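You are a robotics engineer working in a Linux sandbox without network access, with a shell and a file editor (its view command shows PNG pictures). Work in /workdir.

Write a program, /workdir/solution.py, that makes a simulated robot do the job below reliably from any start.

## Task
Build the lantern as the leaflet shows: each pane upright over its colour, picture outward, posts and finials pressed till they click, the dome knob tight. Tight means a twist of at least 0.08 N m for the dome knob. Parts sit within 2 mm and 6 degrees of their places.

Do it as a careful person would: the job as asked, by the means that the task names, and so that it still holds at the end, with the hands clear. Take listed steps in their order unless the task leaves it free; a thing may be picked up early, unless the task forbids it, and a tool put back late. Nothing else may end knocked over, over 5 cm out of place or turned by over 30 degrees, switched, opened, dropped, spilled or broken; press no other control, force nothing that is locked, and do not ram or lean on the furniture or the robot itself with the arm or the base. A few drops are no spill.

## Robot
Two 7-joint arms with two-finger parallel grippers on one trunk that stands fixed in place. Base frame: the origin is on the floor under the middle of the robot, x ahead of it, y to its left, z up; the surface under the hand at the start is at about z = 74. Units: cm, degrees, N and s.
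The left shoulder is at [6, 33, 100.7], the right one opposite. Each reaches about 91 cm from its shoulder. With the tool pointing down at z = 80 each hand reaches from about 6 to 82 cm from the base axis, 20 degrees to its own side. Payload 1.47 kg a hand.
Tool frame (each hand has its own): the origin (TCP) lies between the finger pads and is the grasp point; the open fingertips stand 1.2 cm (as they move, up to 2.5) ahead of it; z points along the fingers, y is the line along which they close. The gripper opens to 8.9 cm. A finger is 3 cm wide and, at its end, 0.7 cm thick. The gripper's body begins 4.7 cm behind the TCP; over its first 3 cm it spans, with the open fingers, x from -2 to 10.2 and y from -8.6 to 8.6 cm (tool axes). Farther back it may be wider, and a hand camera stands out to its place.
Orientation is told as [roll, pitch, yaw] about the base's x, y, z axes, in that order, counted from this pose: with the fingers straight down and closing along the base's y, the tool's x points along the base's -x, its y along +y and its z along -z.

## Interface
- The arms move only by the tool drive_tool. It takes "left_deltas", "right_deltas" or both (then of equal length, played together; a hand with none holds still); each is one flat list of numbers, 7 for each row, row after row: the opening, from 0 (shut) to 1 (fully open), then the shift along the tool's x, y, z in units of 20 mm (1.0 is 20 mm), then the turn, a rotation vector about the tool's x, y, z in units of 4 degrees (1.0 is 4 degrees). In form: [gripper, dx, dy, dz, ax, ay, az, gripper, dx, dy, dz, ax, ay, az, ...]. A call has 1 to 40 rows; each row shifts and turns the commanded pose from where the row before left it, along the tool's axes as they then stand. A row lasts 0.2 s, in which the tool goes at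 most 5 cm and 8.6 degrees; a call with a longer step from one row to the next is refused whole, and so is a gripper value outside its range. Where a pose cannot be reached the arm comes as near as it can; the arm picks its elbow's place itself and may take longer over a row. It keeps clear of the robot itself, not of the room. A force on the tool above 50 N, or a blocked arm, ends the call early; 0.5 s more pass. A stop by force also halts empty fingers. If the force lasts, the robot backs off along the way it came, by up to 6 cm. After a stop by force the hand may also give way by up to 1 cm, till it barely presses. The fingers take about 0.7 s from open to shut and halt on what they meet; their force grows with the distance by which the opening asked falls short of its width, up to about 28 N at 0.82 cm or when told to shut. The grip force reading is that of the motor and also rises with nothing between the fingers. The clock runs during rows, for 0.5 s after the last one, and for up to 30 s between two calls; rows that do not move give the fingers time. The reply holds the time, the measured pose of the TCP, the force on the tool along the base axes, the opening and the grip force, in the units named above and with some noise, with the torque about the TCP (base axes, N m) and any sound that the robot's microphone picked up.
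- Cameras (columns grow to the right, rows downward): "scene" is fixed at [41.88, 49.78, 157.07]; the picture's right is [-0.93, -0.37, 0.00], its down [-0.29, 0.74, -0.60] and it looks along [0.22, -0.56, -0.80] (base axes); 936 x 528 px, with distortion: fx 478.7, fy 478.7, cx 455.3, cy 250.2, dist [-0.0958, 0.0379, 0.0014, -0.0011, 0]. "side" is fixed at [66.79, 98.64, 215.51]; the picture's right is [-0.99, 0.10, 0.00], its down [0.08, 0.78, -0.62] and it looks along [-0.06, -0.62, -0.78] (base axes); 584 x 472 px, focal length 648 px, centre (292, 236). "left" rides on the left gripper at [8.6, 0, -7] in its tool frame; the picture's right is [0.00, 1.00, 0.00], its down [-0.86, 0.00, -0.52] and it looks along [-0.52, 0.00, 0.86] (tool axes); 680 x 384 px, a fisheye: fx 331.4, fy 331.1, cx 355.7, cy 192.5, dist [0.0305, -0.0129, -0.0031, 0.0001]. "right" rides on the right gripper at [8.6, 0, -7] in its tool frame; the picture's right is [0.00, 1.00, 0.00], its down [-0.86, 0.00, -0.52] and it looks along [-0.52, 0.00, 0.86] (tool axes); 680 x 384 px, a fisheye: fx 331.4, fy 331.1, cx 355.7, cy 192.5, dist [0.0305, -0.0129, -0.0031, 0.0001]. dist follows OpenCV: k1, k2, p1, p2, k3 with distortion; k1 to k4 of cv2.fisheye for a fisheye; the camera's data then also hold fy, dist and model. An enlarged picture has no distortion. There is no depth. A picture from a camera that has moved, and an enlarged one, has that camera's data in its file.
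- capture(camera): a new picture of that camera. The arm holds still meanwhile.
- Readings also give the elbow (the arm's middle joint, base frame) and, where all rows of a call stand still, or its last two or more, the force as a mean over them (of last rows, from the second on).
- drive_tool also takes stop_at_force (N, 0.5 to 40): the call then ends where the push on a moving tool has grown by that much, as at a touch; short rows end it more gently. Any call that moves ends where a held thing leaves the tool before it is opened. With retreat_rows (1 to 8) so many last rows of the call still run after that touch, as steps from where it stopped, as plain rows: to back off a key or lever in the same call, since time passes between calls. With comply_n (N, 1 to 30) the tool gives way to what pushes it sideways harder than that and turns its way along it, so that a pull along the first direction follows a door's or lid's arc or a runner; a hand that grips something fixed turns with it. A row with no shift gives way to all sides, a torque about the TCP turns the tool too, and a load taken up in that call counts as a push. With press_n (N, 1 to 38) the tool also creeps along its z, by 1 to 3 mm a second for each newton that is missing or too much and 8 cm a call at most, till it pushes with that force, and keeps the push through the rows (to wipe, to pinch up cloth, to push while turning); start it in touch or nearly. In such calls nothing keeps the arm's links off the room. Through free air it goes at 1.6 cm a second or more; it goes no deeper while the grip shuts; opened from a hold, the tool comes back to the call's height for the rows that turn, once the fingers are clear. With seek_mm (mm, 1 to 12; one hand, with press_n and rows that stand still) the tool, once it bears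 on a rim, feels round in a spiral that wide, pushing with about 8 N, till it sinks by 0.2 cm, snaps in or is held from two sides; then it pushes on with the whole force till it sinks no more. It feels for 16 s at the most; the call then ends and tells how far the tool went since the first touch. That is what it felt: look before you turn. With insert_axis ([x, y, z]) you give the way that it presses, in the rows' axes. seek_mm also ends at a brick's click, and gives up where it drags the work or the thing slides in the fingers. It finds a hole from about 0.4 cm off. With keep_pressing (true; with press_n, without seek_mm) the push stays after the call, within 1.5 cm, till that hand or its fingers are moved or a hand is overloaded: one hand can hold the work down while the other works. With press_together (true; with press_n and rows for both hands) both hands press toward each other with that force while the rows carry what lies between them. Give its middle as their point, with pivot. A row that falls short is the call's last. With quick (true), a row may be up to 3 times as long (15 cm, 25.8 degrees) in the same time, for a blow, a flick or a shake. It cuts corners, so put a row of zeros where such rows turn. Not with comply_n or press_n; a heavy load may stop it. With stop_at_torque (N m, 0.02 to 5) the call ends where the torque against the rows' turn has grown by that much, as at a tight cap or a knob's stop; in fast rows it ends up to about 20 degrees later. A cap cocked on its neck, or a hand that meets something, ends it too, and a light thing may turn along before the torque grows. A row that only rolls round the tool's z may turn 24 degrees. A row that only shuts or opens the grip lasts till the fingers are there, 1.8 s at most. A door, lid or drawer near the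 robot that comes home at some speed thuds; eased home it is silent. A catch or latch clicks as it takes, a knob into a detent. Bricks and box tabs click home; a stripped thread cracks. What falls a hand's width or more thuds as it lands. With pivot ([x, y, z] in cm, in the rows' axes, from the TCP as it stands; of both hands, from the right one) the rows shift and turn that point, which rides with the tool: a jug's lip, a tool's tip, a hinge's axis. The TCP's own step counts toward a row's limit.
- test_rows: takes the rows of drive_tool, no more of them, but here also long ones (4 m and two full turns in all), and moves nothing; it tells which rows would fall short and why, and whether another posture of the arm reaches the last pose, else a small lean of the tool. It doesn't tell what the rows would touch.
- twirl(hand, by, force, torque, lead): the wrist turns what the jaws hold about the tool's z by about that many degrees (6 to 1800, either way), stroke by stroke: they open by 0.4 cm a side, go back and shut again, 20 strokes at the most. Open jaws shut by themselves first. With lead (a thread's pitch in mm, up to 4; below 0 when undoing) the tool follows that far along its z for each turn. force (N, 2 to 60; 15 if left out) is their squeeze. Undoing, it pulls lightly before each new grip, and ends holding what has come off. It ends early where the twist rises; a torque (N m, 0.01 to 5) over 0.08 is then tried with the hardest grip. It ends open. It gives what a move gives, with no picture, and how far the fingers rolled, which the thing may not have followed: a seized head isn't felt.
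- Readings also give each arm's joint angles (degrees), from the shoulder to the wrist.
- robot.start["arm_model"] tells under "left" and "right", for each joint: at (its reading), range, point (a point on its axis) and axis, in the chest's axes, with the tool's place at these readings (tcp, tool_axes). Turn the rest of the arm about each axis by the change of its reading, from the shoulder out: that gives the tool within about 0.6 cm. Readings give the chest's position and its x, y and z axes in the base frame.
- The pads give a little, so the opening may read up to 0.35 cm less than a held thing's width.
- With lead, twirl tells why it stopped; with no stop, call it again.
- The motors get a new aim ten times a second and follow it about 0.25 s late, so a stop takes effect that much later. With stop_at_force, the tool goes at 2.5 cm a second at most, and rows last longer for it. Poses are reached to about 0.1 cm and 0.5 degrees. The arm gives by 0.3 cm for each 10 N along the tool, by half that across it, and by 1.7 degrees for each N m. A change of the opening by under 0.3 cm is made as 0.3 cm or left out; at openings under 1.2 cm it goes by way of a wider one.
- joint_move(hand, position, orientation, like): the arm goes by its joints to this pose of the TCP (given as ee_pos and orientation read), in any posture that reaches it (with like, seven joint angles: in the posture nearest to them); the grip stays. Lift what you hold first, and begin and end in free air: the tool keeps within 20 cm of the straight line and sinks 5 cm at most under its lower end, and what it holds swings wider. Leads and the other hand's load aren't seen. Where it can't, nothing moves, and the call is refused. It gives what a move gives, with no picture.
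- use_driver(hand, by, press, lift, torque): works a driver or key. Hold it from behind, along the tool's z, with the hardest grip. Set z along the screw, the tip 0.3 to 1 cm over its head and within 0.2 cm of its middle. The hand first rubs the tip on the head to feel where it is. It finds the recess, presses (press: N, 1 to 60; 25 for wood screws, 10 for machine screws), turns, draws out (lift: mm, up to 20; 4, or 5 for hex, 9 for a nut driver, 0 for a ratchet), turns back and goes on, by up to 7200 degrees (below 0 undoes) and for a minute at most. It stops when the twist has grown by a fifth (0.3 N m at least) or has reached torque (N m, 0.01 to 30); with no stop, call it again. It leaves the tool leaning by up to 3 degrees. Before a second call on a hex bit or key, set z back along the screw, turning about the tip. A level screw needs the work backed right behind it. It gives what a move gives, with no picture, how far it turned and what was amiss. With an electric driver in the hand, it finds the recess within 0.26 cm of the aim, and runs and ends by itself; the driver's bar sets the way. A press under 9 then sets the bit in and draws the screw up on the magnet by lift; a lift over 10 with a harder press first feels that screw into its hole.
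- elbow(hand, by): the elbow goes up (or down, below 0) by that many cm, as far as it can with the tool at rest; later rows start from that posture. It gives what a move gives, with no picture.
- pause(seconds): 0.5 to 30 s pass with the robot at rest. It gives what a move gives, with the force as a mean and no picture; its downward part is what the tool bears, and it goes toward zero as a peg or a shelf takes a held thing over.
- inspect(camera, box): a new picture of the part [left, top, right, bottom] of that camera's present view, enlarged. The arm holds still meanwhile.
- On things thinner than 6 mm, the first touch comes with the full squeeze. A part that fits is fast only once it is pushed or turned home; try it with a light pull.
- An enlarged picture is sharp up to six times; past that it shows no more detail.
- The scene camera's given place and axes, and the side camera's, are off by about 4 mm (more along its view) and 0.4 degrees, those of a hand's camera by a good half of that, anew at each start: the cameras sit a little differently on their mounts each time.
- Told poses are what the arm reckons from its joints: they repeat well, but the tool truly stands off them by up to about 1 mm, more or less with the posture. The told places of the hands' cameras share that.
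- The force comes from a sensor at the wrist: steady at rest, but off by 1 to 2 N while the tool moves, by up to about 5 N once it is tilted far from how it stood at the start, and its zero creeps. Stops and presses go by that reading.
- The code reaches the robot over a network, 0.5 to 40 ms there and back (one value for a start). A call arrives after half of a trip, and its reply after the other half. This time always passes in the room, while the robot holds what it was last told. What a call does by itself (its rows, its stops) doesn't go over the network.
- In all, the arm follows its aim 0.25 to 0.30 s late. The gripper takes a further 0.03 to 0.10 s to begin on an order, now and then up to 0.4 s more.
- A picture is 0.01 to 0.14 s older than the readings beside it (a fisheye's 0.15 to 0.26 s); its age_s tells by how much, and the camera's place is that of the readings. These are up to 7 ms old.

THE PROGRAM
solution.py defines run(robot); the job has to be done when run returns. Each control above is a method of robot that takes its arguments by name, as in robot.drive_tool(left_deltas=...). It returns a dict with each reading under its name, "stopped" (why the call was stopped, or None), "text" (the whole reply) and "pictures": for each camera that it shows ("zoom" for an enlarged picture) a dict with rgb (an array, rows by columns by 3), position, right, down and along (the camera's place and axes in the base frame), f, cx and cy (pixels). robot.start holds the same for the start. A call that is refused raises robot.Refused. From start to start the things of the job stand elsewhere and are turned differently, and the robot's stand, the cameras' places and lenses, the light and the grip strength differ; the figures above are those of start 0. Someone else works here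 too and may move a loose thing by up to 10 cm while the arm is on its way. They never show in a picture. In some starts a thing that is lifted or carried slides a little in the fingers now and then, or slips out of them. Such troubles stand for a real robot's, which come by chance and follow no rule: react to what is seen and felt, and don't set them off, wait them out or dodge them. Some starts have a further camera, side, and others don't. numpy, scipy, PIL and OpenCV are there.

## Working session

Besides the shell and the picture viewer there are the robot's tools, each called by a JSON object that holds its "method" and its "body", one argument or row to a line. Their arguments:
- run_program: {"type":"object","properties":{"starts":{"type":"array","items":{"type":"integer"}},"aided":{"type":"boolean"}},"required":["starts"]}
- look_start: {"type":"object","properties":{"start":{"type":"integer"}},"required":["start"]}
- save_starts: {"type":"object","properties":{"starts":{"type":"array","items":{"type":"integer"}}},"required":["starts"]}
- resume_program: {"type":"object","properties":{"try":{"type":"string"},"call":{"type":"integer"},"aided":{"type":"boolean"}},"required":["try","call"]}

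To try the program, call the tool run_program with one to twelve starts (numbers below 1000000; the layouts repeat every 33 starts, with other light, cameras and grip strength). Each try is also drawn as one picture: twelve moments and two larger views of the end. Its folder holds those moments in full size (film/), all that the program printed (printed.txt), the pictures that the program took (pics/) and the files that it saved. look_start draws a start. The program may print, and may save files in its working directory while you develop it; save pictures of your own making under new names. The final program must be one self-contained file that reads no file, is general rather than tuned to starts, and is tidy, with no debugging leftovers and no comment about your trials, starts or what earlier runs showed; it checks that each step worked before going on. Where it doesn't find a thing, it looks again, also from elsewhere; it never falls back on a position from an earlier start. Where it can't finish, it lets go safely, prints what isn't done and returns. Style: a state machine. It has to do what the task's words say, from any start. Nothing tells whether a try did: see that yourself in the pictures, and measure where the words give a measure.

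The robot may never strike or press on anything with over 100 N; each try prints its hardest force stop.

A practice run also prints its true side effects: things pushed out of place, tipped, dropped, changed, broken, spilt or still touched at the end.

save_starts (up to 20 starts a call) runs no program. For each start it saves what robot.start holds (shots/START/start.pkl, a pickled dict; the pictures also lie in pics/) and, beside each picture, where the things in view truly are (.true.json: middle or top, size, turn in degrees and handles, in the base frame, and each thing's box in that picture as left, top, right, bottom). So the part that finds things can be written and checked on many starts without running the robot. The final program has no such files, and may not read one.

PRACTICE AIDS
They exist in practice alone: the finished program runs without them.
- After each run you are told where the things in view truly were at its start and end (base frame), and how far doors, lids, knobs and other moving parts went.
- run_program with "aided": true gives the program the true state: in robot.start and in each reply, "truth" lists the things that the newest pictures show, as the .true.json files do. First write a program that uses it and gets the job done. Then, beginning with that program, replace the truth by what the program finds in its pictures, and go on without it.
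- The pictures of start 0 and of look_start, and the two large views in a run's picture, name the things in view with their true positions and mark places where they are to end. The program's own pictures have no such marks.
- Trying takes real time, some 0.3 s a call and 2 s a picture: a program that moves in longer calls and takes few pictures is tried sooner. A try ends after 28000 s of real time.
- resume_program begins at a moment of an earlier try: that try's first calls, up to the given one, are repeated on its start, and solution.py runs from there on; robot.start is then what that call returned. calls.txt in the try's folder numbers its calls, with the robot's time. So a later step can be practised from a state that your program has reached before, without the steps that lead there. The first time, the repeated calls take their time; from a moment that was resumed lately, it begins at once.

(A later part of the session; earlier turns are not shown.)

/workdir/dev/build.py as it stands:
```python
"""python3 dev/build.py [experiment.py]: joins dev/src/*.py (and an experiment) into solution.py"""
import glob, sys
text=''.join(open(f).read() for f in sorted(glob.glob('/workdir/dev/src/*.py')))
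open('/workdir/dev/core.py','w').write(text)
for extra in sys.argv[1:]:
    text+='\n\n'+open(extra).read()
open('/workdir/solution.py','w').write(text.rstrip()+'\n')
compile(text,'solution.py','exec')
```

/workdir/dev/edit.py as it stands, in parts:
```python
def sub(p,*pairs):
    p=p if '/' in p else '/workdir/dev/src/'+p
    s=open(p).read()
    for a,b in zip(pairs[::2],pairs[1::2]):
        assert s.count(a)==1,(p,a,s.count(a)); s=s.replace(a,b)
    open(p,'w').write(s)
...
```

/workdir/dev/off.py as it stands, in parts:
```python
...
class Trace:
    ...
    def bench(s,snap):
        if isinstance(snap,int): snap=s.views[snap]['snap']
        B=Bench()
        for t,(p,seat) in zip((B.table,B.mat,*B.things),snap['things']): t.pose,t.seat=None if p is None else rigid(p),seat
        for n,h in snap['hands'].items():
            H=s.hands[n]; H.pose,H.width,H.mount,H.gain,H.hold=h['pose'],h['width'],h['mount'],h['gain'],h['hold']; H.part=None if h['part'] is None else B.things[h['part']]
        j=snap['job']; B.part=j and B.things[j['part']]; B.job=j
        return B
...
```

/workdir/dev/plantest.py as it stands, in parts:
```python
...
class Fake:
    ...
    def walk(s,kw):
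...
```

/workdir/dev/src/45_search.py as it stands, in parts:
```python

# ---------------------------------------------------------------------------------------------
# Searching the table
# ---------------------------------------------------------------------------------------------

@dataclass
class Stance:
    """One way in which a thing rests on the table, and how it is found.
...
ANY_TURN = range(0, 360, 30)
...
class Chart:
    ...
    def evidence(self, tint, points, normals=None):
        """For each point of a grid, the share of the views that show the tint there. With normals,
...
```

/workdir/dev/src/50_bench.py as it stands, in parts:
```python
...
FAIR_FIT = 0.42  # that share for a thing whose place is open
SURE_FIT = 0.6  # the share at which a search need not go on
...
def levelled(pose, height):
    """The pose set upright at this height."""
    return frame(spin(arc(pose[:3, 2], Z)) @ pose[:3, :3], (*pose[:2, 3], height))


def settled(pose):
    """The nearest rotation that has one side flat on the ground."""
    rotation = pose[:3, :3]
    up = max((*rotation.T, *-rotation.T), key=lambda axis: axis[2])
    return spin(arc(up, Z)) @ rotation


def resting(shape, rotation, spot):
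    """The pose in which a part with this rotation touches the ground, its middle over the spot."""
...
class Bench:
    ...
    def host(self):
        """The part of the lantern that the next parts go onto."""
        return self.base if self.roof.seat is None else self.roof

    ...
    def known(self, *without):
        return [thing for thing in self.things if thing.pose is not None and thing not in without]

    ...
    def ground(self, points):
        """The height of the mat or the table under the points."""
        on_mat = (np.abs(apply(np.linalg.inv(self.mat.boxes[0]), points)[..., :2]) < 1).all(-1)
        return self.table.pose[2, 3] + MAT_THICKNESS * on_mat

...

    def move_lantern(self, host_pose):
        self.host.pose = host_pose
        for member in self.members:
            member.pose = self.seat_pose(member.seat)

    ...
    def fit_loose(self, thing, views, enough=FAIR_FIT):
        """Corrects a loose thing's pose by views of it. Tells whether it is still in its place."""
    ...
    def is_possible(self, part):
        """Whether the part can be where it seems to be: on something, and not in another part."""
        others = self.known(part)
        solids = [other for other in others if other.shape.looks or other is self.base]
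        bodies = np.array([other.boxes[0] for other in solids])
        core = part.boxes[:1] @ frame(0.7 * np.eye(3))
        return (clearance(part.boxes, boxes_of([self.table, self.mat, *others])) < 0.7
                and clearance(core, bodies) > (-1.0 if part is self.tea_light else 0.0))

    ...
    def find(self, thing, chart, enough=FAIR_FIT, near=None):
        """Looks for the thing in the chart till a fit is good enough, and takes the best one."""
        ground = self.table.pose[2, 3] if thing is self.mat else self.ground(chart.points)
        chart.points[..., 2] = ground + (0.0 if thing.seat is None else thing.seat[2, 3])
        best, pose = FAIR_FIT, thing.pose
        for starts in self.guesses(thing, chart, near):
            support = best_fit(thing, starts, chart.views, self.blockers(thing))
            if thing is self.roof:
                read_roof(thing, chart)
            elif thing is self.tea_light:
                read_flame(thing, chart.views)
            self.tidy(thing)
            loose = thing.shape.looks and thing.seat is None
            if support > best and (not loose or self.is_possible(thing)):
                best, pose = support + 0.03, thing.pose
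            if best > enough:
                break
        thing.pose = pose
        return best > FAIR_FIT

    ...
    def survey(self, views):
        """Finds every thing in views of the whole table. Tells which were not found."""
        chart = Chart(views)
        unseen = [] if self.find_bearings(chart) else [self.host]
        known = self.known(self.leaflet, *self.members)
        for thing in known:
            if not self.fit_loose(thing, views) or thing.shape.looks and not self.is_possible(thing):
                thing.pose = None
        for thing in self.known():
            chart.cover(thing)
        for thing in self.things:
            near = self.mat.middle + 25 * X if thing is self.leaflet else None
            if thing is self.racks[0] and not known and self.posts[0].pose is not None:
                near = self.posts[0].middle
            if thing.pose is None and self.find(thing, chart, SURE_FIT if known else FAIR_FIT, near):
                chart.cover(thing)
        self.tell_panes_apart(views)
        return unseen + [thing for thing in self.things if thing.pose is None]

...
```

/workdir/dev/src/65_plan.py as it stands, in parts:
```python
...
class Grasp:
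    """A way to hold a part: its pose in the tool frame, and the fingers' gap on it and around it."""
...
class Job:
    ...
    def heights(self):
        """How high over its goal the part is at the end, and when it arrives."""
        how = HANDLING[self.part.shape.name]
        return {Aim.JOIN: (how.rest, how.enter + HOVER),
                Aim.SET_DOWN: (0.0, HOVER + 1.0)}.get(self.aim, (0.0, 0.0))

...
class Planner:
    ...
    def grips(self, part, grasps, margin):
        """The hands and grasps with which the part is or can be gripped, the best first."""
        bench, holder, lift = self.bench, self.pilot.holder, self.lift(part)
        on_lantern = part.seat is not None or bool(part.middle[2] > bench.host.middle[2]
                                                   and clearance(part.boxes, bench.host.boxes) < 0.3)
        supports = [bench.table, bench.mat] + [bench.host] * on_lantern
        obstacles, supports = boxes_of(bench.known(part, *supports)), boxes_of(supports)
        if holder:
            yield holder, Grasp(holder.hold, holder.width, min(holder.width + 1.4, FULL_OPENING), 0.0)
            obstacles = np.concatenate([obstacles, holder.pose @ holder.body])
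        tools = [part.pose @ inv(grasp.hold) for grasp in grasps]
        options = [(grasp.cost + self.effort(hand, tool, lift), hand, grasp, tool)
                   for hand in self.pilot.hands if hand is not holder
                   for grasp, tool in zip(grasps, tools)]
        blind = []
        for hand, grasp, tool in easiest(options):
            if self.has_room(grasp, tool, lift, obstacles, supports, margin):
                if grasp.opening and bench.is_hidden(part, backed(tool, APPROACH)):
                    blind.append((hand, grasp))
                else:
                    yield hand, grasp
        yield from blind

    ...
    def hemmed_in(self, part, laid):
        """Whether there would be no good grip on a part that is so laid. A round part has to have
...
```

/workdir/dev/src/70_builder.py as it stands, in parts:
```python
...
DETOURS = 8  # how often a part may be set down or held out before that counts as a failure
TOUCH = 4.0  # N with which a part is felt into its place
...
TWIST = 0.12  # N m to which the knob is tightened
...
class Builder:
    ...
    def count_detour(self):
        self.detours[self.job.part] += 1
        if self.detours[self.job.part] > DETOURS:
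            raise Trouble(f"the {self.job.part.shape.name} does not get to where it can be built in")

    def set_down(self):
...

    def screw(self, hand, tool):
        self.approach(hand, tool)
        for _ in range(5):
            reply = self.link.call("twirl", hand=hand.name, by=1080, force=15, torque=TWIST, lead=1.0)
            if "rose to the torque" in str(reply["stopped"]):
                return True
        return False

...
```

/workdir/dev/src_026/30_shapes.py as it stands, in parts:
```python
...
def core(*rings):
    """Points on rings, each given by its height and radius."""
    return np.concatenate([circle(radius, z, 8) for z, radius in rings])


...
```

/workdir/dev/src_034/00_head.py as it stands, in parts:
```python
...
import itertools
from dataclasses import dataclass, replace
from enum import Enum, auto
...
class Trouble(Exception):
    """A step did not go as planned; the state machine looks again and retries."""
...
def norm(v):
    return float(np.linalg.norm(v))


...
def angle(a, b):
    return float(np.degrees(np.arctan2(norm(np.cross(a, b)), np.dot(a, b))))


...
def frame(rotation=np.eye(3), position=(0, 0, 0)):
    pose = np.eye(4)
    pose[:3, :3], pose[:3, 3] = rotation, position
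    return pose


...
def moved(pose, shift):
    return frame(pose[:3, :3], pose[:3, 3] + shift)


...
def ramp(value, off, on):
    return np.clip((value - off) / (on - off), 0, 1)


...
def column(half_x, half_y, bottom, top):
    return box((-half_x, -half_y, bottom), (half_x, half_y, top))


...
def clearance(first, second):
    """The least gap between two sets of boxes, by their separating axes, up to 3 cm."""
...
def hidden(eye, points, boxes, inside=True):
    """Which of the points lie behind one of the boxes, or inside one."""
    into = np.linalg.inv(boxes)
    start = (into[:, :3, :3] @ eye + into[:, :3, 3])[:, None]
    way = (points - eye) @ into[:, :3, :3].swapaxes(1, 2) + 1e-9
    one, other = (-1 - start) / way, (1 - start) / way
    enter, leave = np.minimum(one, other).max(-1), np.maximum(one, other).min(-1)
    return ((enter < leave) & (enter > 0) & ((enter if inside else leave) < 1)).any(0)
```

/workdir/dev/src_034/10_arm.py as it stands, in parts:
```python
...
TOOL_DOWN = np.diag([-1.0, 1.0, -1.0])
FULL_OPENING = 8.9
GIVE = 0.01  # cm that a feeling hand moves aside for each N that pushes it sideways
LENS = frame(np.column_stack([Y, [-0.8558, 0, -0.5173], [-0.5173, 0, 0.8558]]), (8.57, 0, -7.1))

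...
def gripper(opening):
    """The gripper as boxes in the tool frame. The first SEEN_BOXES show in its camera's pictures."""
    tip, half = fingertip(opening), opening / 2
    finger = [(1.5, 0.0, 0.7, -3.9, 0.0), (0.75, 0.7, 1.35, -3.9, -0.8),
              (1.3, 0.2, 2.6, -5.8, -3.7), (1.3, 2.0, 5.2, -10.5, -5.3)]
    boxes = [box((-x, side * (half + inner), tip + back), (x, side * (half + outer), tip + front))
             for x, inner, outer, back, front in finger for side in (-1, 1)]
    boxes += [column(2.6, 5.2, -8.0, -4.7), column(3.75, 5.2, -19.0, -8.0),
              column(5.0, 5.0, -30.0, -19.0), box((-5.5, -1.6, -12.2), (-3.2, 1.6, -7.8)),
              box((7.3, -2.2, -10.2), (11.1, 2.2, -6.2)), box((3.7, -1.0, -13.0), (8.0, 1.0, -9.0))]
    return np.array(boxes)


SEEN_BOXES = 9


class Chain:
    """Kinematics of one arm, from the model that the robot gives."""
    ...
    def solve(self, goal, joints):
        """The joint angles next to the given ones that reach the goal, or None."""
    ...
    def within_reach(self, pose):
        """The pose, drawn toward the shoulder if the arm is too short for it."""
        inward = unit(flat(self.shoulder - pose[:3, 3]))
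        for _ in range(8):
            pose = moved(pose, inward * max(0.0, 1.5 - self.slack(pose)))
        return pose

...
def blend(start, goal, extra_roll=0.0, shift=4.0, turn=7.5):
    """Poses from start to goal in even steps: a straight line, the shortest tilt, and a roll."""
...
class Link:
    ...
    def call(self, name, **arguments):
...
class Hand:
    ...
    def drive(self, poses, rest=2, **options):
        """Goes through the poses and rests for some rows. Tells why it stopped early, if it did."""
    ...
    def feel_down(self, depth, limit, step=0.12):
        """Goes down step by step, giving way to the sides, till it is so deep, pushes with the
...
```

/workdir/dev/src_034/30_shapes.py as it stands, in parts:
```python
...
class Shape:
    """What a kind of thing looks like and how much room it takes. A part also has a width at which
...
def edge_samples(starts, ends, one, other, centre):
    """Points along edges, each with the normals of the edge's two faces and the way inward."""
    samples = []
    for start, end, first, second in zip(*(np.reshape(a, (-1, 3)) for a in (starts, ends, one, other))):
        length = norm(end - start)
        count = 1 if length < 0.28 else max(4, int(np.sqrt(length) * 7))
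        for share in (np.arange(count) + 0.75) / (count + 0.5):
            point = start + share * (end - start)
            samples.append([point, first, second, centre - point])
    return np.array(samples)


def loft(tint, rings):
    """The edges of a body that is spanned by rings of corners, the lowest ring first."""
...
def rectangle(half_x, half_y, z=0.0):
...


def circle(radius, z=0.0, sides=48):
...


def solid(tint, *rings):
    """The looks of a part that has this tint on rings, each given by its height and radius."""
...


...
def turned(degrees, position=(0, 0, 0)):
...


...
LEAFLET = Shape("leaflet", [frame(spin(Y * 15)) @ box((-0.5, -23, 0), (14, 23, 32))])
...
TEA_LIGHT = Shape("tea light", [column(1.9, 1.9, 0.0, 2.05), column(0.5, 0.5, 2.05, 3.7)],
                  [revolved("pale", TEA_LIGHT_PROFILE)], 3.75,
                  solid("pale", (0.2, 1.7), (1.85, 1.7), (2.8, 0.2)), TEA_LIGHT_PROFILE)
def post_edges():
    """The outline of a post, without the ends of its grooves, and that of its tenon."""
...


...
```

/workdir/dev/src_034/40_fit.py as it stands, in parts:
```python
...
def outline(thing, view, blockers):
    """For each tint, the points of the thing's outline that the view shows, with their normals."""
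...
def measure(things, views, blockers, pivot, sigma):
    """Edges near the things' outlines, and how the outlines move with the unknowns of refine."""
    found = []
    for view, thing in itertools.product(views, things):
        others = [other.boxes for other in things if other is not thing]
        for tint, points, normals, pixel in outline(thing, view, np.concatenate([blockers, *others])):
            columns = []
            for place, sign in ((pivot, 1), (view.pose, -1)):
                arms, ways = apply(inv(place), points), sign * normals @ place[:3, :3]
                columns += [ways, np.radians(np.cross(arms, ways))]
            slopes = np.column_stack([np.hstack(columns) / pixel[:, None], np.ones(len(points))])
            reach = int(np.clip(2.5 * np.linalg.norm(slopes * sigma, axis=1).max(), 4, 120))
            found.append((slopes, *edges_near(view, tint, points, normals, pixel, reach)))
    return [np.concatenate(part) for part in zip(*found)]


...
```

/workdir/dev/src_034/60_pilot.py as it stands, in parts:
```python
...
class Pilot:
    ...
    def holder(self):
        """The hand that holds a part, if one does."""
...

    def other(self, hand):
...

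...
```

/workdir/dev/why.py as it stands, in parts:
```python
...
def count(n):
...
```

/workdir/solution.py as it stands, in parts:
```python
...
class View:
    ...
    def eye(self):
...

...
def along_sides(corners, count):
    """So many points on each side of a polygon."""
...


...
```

```bash
cd /workdir/dev; cp -r src src_035a; awk 'length>100{print FILENAME":"FNR":"$0}' src/*.py | sed 's/^src\///' ; python3 - <<'E'
import ast,re
t=open('/workdir/dev/core.py').read(); tree=ast.parse(t)
names=[n.name for n in ast.walk(tree) if isinstance(n,(ast.FunctionDef,ast.ClassDef))]+[x.id for n in tree.body if isinstance(n,ast.Assign) for tg in n.targets for x in ast.walk(tg) if isinstance(x,ast.Name)]+[a.asname or a.name for n in tree.body if isinstance(n,(ast.Import,ast.ImportFrom)) for a in n.names]
print('once:',[n for n in names if len(re.findall(r'\b'+n+r'\b',t))<2])
for f in ast.walk(tree):
    if isinstance(f,ast.FunctionDef):
        st={x.id for x in ast.walk(f) if isinstance(x,ast.Name) and isinstance(x.ctx,ast.Store)}|{a.arg for a in f.args.args}
        ld={x.id for x in ast.walk(f) if isinstance(x,ast.Name) and isinstance(x.ctx,ast.Load)}
        u=st-ld-{'_','self'}
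        if u: print(f.name,u)
E
```

```text
10_arm.py:23:    """The gripper as boxes in the tool frame. The first SEEN_BOXES show in its camera's pictures."""
30_shapes.py:75:    for start, end, first, second in zip(*(np.reshape(a, (-1, 3)) for a in (starts, ends, one, other))):
30_shapes.py:157:    _, body = loft("gold", [rectangle(half, half, z) for z, half in ((0, 0.8), (9.85, 0.8), (10, 0.72))])
30_shapes.py:159:    return [("gold", body[np.abs(body[:, 0, :2]).min(1) > 0.3]), ("wood", tenon[tenon[:, 0, 2] < -0.1])]
30_shapes.py:162:POST = Shape("post", [column(0.8, 0.8, 0.0, 10.0), column(0.55, 0.55, -0.9, 0.0)], post_edges(), 1.6,
30_shapes.py:186:PANE_FIELD = [(0.15, side * y, z) for side in (-1, 1) for y, z in ((2.5, 1.5), (2.0, 1.4), (2.2, 6.6))]
30_shapes.py:197:ROOF = Shape("roof", [column(6.2, 6.2, 0.8, 1.4), column(3.7, 3.7, 0.0, 0.8), column(3.0, 3.0, 1.4, 3.0),
40_fit.py:54:        for tint, points, normals, pixel in outline(thing, view, np.concatenate([blockers, *others])):
40_fit.py:98:            change = np.linalg.solve(matrix, slopes.T @ (weights * offsets).sum(1) - total / sigma ** 2)
45_search.py:22:    return [(tint, sign, along_sides(rectangle(half_x - sign * margin, half_y - sign * margin, z), 5))
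45_search.py:33:                   *((turned(degrees) @ lying, (0.3, 0.3, 0.3, 12, 12, 0)) for degrees in ANY_TURN)])
45_search.py:60:    LEAFLET.name: [Stance([("white", sign, [(sign * x, y, 0) for x in (0.5, 1.5) for y in range(-23, 24, 2)])
45_search.py:62:    TEA_LIGHT.name: [Stance([("white", 1, circle(1.3, 2.0, 8)), ("white", -1, circle(3.0, 2.0, 12))],
45_search.py:97:                bold = [ramp(np.linalg.norm(hues, axis=1), 0.05, 0.1).mean() for hues in (border, field)]
45_search.py:106:    """Turns the roof's pose over if what seems to be its underside has the top's yellow diamonds."""
45_search.py:189:        layers = {(tint, z): np.pad(self.evidence(tint, self.points + Z * z), pad) for tint, z in layers}
45_search.py:195:                score += weight / len(points) * sum(layers[tint, point[2]][i:i + rows, j:j + columns]
45_search.py:230:        turns, middles = Rotation.random(4000, dice), clue + 0.4 * size * dice.normal(size=(4000, 3))
45_search.py:238:        return [(frame(turn, middles[0] - turn @ shape.middle), (0.3, 0.3, 0.3, *[25 / size] * 2, 12))
50_bench.py:180:        guides = [host] + [post for post in self.posts if post.seat is not None and host is self.base]
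50_bench.py:310:            self.move_lantern(levelled(host.pose if found else before, self.mat_top + host.seat[2, 3]))
50_bench.py:326:            if not self.fit_loose(thing, views) or thing.shape.looks and not self.is_possible(thing):
50_bench.py:334:            if thing.pose is None and self.find(thing, chart, SURE_FIT if known else FAIR_FIT, near):
60_pilot.py:59:        for height, inward, bend in (*low, (ceiling + 1, 0, 0), (ceiling + 1, 7, 0), (ceiling + 5, 14, 0)):
60_pilot.py:148:            hand.drive(blend(hand.pose, hand.chain.within_reach(moved(hand.pose, 2 * Z)), shift=1.0))
65_plan.py:37:    """A way to hold a part: its pose in the tool frame, and the fingers' gap on it and around it."""
65_plan.py:112:        ends = [rim[along > along.max() - 0.03].mean(0) for along in np.outer((1, -1), rim @ square[:, 1])]
65_plan.py:120:                cost = (0.05 * (abs(roll) + abs(slant)) + 0.5 * abs(offset) + 1.2 / depth - 0.7 * play
65_plan.py:189:        if clearance(tool @ shut, part.boxes) > 0.1 > clearance(moved(tool, way) @ shut, part.boxes):
65_plan.py:234:                                                   and clearance(part.boxes, bench.host.boxes) < 0.3)
65_plan.py:238:            yield holder, Grasp(holder.hold, holder.width, min(holder.width + 1.4, FULL_OPENING), 0.0)
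65_plan.py:324:                yield from ((cost + 0.02 * abs(turn - 110), resting(part.shape, rotation, spot), None)
65_plan.py:339:            for middle, tilt, turn in itertools.product(middles if takes else (), (0, 25, 50), ANY_TURN):
65_plan.py:351:        middles = [middle for middle in np.array(list(itertools.product((38, 45), (-7, 0, 7), (13, 17, 22))))
65_plan.py:387:        ground, rotation = max(bench.ground(part.middle), heights(part.boxes)[0]), settled(part.pose)
65_plan.py:430:            things = [bench.finished, *bench.known(part, bench.roof, *bench.posts, *bench.panes.values())]
70_builder.py:129:            early += [part for part in movable if part.shape.profile and planner.hemmed_in(part, part)]
70_builder.py:208:            raise Trouble(f"the {self.job.part.shape.name} does not get to where it can be built in")
70_builder.py:226:        part.pose = levelled(goal, self.bench.mat_top) if part.shape.profile and not part.lies else goal
70_builder.py:342:            raise Trouble(f"the {part.shape.name} " + ("is not tight" if screwed else "did not click"))
70_builder.py:361:            reply = self.link.call("twirl", hand=hand.name, by=1080, force=15, torque=TWIST, lead=1.0)
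70_builder.py:401:                    hand.feel_down(heights(hand.part.boxes)[0] - bench.mat_top + 1, TOUCH + 2, step=1.0)
once: ['__post_init__', 'choose', 'pick', 'set_down', 'offer', 'verify', 'recover', 'finish', 'replace']
```

```bash
cd /workdir/dev; cat > /tmp/e.py <<'E'
import sys; sys.path.insert(0,'/workdir/dev')
from edit import *
sub('00_head.py','from dataclasses import dataclass, replace','from dataclasses import dataclass',
'''    return ((enter < leave) & (enter > 0) & ((enter if inside else leave) < 1)).any(0)

''','''    return ((enter < leave) & (enter > 0) & ((enter if inside else leave) < 1)).any(0)
''')
sub('10_arm.py','"""The gripper as boxes in the tool frame. The first SEEN_BOXES show in its camera\'s pictures."""','"""The gripper as boxes in the tool frame. Its camera sees the first SEEN_BOXES of them."""',
'''
# ---------------------------------------------------------------------------------------------
# The arms''','''

# ---------------------------------------------------------------------------------------------
# The arms''',
'''FULL_OPENING = 8.9
''','''FULL_OPENING = 8.9
SEEN_BOXES = 9
''','''    return np.array(boxes)


SEEN_BOXES = 9


''','''    return np.array(boxes)


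''')
sub('30_shapes.py','''    samples = []
    for start, end, first, second in zip(*(np.reshape(a, (-1, 3)) for a in (starts, ends, one, other))):
''','''    samples, lists = [], (np.reshape(values, (-1, 3)) for values in (starts, ends, one, other))
    for start, end, first, second in zip(*lists):
''','''    _, body = loft("gold", [rectangle(half, half, z) for z, half in ((0, 0.8), (9.85, 0.8), (10, 0.72))])
''','''    rings = [rectangle(half, half, z) for z, half in ((0, 0.8), (9.85, 0.8), (10, 0.72))]
    _, body = loft("gold", rings)
''','''    return [("gold", body[np.abs(body[:, 0, :2]).min(1) > 0.3]), ("wood", tenon[tenon[:, 0, 2] < -0.1])]
''','''    return [("gold", body[np.abs(body[:, 0, :2]).min(1) > 0.3]),
            ("wood", tenon[tenon[:, 0, 2] < -0.1])]
''','''post_edges(), 1.6,
             solid(''','''post_edges(),
             1.6, solid(''','''for side in (-1, 1) for y, z in ((2.5, 1.5), (2.0, 1.4), (2.2, 6.6))]''','''for side in (-1, 1)
              for y, z in ((2.5, 1.5), (2.0, 1.4), (2.2, 6.6))]''',
'''ROOF = Shape("roof", [column(6.2, 6.2, 0.8, 1.4), column(3.7, 3.7, 0.0, 0.8), column(3.0, 3.0, 1.4, 3.0),
                      column(1.7, 1.7, 3.0, 4.6), column(0.3, 0.3, 4.6, 5.6),
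''','''ROOF = Shape("roof", [column(6.2, 6.2, 0.8, 1.4), column(3.7, 3.7, 0.0, 0.8),
                      column(3.0, 3.0, 1.4, 3.0), column(1.7, 1.7, 3.0, 4.6),
                      column(0.3, 0.3, 4.6, 5.6),
''')
sub('40_fit.py','''        others = [other.boxes for other in things if other is not thing]
        for tint, points, normals, pixel in outline(thing, view, np.concatenate([blockers, *others])):
''','''        others = np.concatenate([blockers, *(one.boxes for one in things if one is not thing)])
        for tint, points, normals, pixel in outline(thing, view, others):
''','''            change = np.linalg.solve(matrix, slopes.T @ (weights * offsets).sum(1) - total / sigma ** 2)
''','''            pull = slopes.T @ (weights * offsets).sum(1) - total / sigma ** 2
            change = np.linalg.solve(matrix, pull)
''')
sub('45_search.py','''    return [(tint, sign, along_sides(rectangle(half_x - sign * margin, half_y - sign * margin, z), 5))
            for sign in (1, -1)]
''','''    """Probes for a rectangle that has the tint, which its surroundings have not."""
    return [(tint, -np.sign(rim), along_sides(rectangle(half_x + rim, half_y + rim, z), 5))
            for rim in (-margin, margin)]
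''','''                   *((turned(degrees) @ lying, (0.3, 0.3, 0.3, 12, 12, 0)) for degrees in ANY_TURN)])
''','''                   *((turned(turn) @ lying, (0.3, 0.3, 0.3, 12, 12, 0)) for turn in ANY_TURN)])
''','''    LEAFLET.name: [Stance([("white", sign, [(sign * x, y, 0) for x in (0.5, 1.5) for y in range(-23, 24, 2)])
''','''    LEAFLET.name: [Stance([("white", sign, [(sign * x, y, 0) for x in (0.5, 1.5)
                                            for y in range(-23, 24, 2)])
''','''    TEA_LIGHT.name: [Stance([("white", 1, circle(1.3, 2.0, 8)), ("white", -1, circle(3.0, 2.0, 12))],
                            range(1), [(np.eye(4), (0.4, 0.4, 0.4, 8, 8, 0))])],
''','''    TEA_LIGHT.name: [Stance([("white", 1, circle(1.3, 2.0, 8)),
                             ("white", -1, circle(3.0, 2.0, 12))], range(1),
                            [(np.eye(4), (0.4, 0.4, 0.4, 8, 8, 0))])],
''','''                bold = [ramp(np.linalg.norm(hues, axis=1), 0.05, 0.1).mean() for hues in (border, field)]
''','''                bold = [ramp(np.linalg.norm(hues, axis=1), 0.05, 0.1).mean()
                        for hues in (border, field)]
''','''if what seems to be its underside has the top's yellow diamonds."""''','''if its seeming underside has the top's yellow diamonds."""''',
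'''        layers = {(tint, z): np.pad(self.evidence(tint, self.points + Z * z), pad) for tint, z in layers}
''','''        layers = {(tint, z): np.pad(self.evidence(tint, self.points + Z * z), pad)
                  for tint, z in layers}
''','''                score += weight / len(points) * sum(layers[tint, point[2]][i:i + rows, j:j + columns]
                                                    for point, (i, j, _) in zip(points, cells))
''','''                for point, (i, j, _) in zip(points, cells):
                    score += weight / len(points) * layers[tint, point[2]][i:i + rows, j:j + columns]
'''.replace('score += weight / len(points) * layers[tint, point[2]][i:i + rows, j:j + columns]','layer = layers[tint, point[2]]\n                    score += weight / len(points) * layer[i:i + rows, j:j + columns]'),
'''        turns, middles = Rotation.random(4000, dice), clue + 0.4 * size * dice.normal(size=(4000, 3))
''','''        turns = Rotation.random(4000, dice)
        middles = clue + 0.4 * size * dice.normal(size=(len(turns), 3))
''','''        return [(frame(turn, middles[0] - turn @ shape.middle), (0.3, 0.3, 0.3, *[25 / size] * 2, 12))
''','''        sigma = (0.3, 0.3, 0.3, 25 / size, 25 / size, 12)
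        return [(frame(turn, middles[0] - turn @ shape.middle), sigma)
''')
sub('50_bench.py','''        guides = [host] + [post for post in self.posts if post.seat is not None and host is self.base]
''','''        posts = [post for post in self.posts if post.seat is not None]
        guides = [host, *posts] if host is self.base else [host]
''','''            self.move_lantern(levelled(host.pose if found else before, self.mat_top + host.seat[2, 3]))
''','''            height = self.mat_top + host.seat[2, 3]
            self.move_lantern(levelled(host.pose if found else before, height))
''','''            if not self.fit_loose(thing, views) or thing.shape.looks and not self.is_possible(thing):
''','''            if not (self.fit_loose(thing, views) and self.is_possible(thing)):
''','''        """Whether the part can be where it seems to be: on something, and not in another part."""
''','''        """Whether a loose part can be where it seems to be: on something, and not in another."""
        if not part.shape.looks or part.seat is not None:
            return True
''','''            loose = thing.shape.looks and thing.seat is None
            if support > best and (not loose or self.is_possible(thing)):
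''','''            if support > best and self.is_possible(thing):
''','''        for thing in self.things:
            near =''','''        enough = SURE_FIT if known else FAIR_FIT
        for thing in self.things:
            near =''','''self.find(thing, chart, SURE_FIT if known else FAIR_FIT, near)''','''self.find(thing, chart, enough, near)''')
sub('60_pilot.py','''        for height, inward, bend in (*low, (ceiling + 1, 0, 0), (ceiling + 1, 7, 0), (ceiling + 5, 14, 0)):
''','''        high = [(ceiling + 1, 0, 0), (ceiling + 1, 7, 0), (ceiling + 5, 14, 0)]
        for height, inward, bend in low + high:
''','''            hand.drive(blend(hand.pose, hand.chain.within_reach(moved(hand.pose, 2 * Z)), shift=1.0))
''','''            higher = hand.chain.within_reach(moved(hand.pose, 2 * Z))
            hand.drive(blend(hand.pose, higher, shift=1.0))
''')
sub('65_plan.py','''"""A way to hold a part: its pose in the tool frame, and the fingers' gap on it and around it."""''','''"""A way to hold a part: its pose in the tool frame, and the fingers' gap on and around it."""''',
'''        ends = [rim[along > along.max() - 0.03].mean(0) for along in np.outer((1, -1), rim @ square[:, 1])]
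''','''        ends = [rim[along > along.max() - 0.03].mean(0)
                for along in np.outer((1, -1), rim @ square[:, 1])]
''','''                cost = (0.05 * (abs(roll) + abs(slant)) + 0.5 * abs(offset) + 1.2 / depth - 0.7 * play
                        + 1.5''','''                cost = (0.05 * (abs(roll) + abs(slant)) + 0.5 * abs(offset) + 1.2 / depth
                        - 0.7 * play + 1.5''',
'''        if clearance(tool @ shut, part.boxes) > 0.1 > clearance(moved(tool, way) @ shut, part.boxes):
''','''        before, after = (clearance(pose @ shut, part.boxes) for pose in (tool, moved(tool, way)))
        if before > 0.1 > after:
''','''        on_lantern = part.seat is not None or bool(part.middle[2] > bench.host.middle[2]
                                                   and clearance(part.boxes, bench.host.boxes) < 0.3)
        supports = [bench.table, bench.mat] + [bench.host] * on_lantern
''','''        supports = [bench.table, bench.mat] + [bench.host] * bench.is_on_lantern(part)
''','''            yield holder, Grasp(holder.hold, holder.width, min(holder.width + 1.4, FULL_OPENING), 0.0)
''','''            opening = min(holder.width + 1.4, FULL_OPENING)
            yield holder, Grasp(holder.hold, holder.width, opening, 0.0)
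''','''                yield from ((cost + 0.02 * abs(turn - 110), resting(part.shape, rotation, spot), None)
                            for cost, spot in spots if angle(rotation[:, 2], Z) < 26)
''','''                for cost, spot in spots if angle(rotation[:, 2], Z) < 26 else ():
                    yield cost + 0.02 * abs(turn - 110), resting(part.shape, rotation, spot), None
''','''            for middle, tilt, turn in itertools.product(middles if takes else (), (0, 25, 50), ANY_TURN):
''','''            if not takes:
                return
            for middle, tilt, turn in itertools.product(middles, (0, 25, 50), ANY_TURN):
''','''        middles = [middle for middle in np.array(list(itertools.product((38, 45), (-7, 0, 7), (13, 17, 22))))
                   + Z * bench.mat_top if clearance(turned(0, middle) @ room, obstacles) > 0]
''','''        grid = itertools.product((38, 45), (-7, 0, 7), bench.mat_top + np.array((13, 17, 22)))
        middles = [np.array(one) for one in grid if clearance(turned(0, one) @ room, obstacles) > 0]
''','''        ground, rotation = max(bench.ground(part.middle), heights(part.boxes)[0]), settled(part.pose)
''','''        ground = max(bench.ground(part.middle), heights(part.boxes)[0])
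        rotation = settled(part.pose)
''','''            things = [bench.finished, *bench.known(part, bench.roof, *bench.posts, *bench.panes.values())]
''','''            built_in = bench.roof, *bench.posts, *bench.panes.values()
            things = [bench.finished, *bench.known(part, *built_in)]
''')
sub('50_bench.py','''    def move_lantern(self, host_pose):
''','''    def is_on_lantern(self, part):
        above = bool(part.middle[2] > self.host.middle[2])
        return part.seat is not None or above and clearance(part.boxes, self.host.boxes) < 0.3

    def move_lantern(self, host_pose):
''')
sub('70_builder.py','''            early += [part for part in movable if part.shape.profile and planner.hemmed_in(part, part)]
''','''            early += [part for part in movable
                      if part.shape.profile and planner.hemmed_in(part, part)]
''','''        self.detours[self.job.part] += 1
        if self.detours[self.job.part] > DETOURS:
            raise Trouble(f"the {self.job.part.shape.name} does not get to where it can be built in")
''','''        part = self.job.part
        self.detours[part] += 1
        if self.detours[part] > DETOURS:
            raise Trouble(f"the {part.shape.name} does not get to where it can be built in")
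''','''        part.pose = levelled(goal, self.bench.mat_top) if part.shape.profile and not part.lies else goal
''','''        tips_upright = part.shape.profile and not part.lies
        part.pose = levelled(goal, self.bench.mat_top) if tips_upright else goal
''','''            raise Trouble(f"the {part.shape.name} " + ("is not tight" if screwed else "did not click"))
''','''            fault = "is not tight" if screwed else "did not click"
            raise Trouble(f"the {part.shape.name} {fault}")
''','''            reply = self.link.call("twirl", hand=hand.name, by=1080, force=15, torque=TWIST, lead=1.0)
''','''            reply = self.link.call("twirl", hand=hand.name, by=1080, force=15, torque=TWIST,
                                   lead=1.0)
''','''                    hand.feel_down(heights(hand.part.boxes)[0] - bench.mat_top + 1, TOUCH + 2, step=1.0)
''','''                    height = heights(hand.part.boxes)[0] - bench.mat_top
                    hand.feel_down(height + 1, TOUCH + 2, step=1.0)
''','''    def screw(self, hand, tool):
''','''    def screw(self, hand, tool):
        """Turns the knob on. Tells whether the twist rose to the one asked for."""
''')
E
python3 /tmp/e.py; cd ..; python3 dev/build.py; awk 'length>100{print FILENAME":"FNR":"$0}' solution.py; python3 - <<'E'
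import re
t=open('/workdir/solution.py').read()
print([ (t[:m.start()].count('\n')+1,len(m.group(1))) for m in re.finditer(r'(\n+)# -{20,}\n# ',t)], len(re.findall(r'\n{4,}',t)), len(re.findall(r' +\n',t)))
E
grep -n "replace(" dev/*.py dev/exp/*.py | grep -v "^dev/edit" | head -5; timeout 500 python3 dev/plantest.py 4 | tail -1 | cut -c1-300; cat /tmp/sv2.py | head -20
```

```text
[(26, 3), (176, 3), (478, 3), (616, 3), (837, 3), (944, 3), (1191, 3), (1558, 3), (1751, 3), (2193, 3)] 0 0
dev/droptest.py:56:    name=sys.argv[1].replace('_',' '); good=0; seeds=range(int(sys.argv[2]),int(sys.argv[2])+int(sys.argv[3])) if ',' not in sys.argv[2] else [int(x) for x in sys.argv[2].split(',') if x]
dev/showdrop.py:16:        n,F,B,P,pl,b,part=scenario(sys.argv[1].replace('_',' '),seed); ims.append(render(B,part,b,px=380,span=36,label=f'{seed} b{b[:2].astype(int)}'))
dev/why.py:3:name=sys.argv[1].replace('_',' ')
dev/exp/trace.py:40:    if len(poses) and not r and not k.get('press_n') and norm(h.pose[:3,3]-poses[-1][:3,3])>0.3 and norm(h.force)<6: log('   short',h.name,poses[-1][:3,3]-h.pose[:3,3],h.joints.round(0),h.force.round(1),h.link.readings['text'][:160].replace('\n',' '))
4 [54. -4.] 12s tests 51 swings 12 carries 20 h 11.4 [-21 -11]>mvl[-3 16] || J:fini:R[20°/-60>20°/180 c2.4] S:fini:R[10°/-147>69°/75 c3.1]
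"""replay a survey: FOLDER index-of-survey"""
import sys; sys.path.insert(0,'/workdir/dev')
from off import *
import core
def surveys(T):
    out=[];cur=[]
    for i,v in enumerate(T.views):
        if v['snap']['state']=='survey' and 'model' in v['data']: cur.append(i)
        if 'after' in v or v['snap']['state']!='survey':
            if cur: out.append((cur[-7:],i))
            cur=[]
    return out
def verbose():
    bf=core.best_fit
    def f(thing,starts,views,blockers):
        t=time.time(); s=bf(thing,starts,views,blockers); print(f'     guess {thing.shape.name} n{len(starts)} {s:.2f}',thing.middle.round(1),f't{thing.tilt:.0f} {time.time()-t:.1f}s'); return s
    core.best_fit=f
if __name__=='__main__':
    T=Trace(sys.argv[1]); S=surveys(T); print([s[0][0] for s in S]); verbose()
    for k in map(int,sys.argv[2:]):
```

```bash
cd /workdir; python3 dev/build.py dev/exp/trace.py; cp -r dev/src dev/src_035; df -h /workdir | tail -1
```

```text
/dev/vda        252G  6.2G   76G   8% /
```

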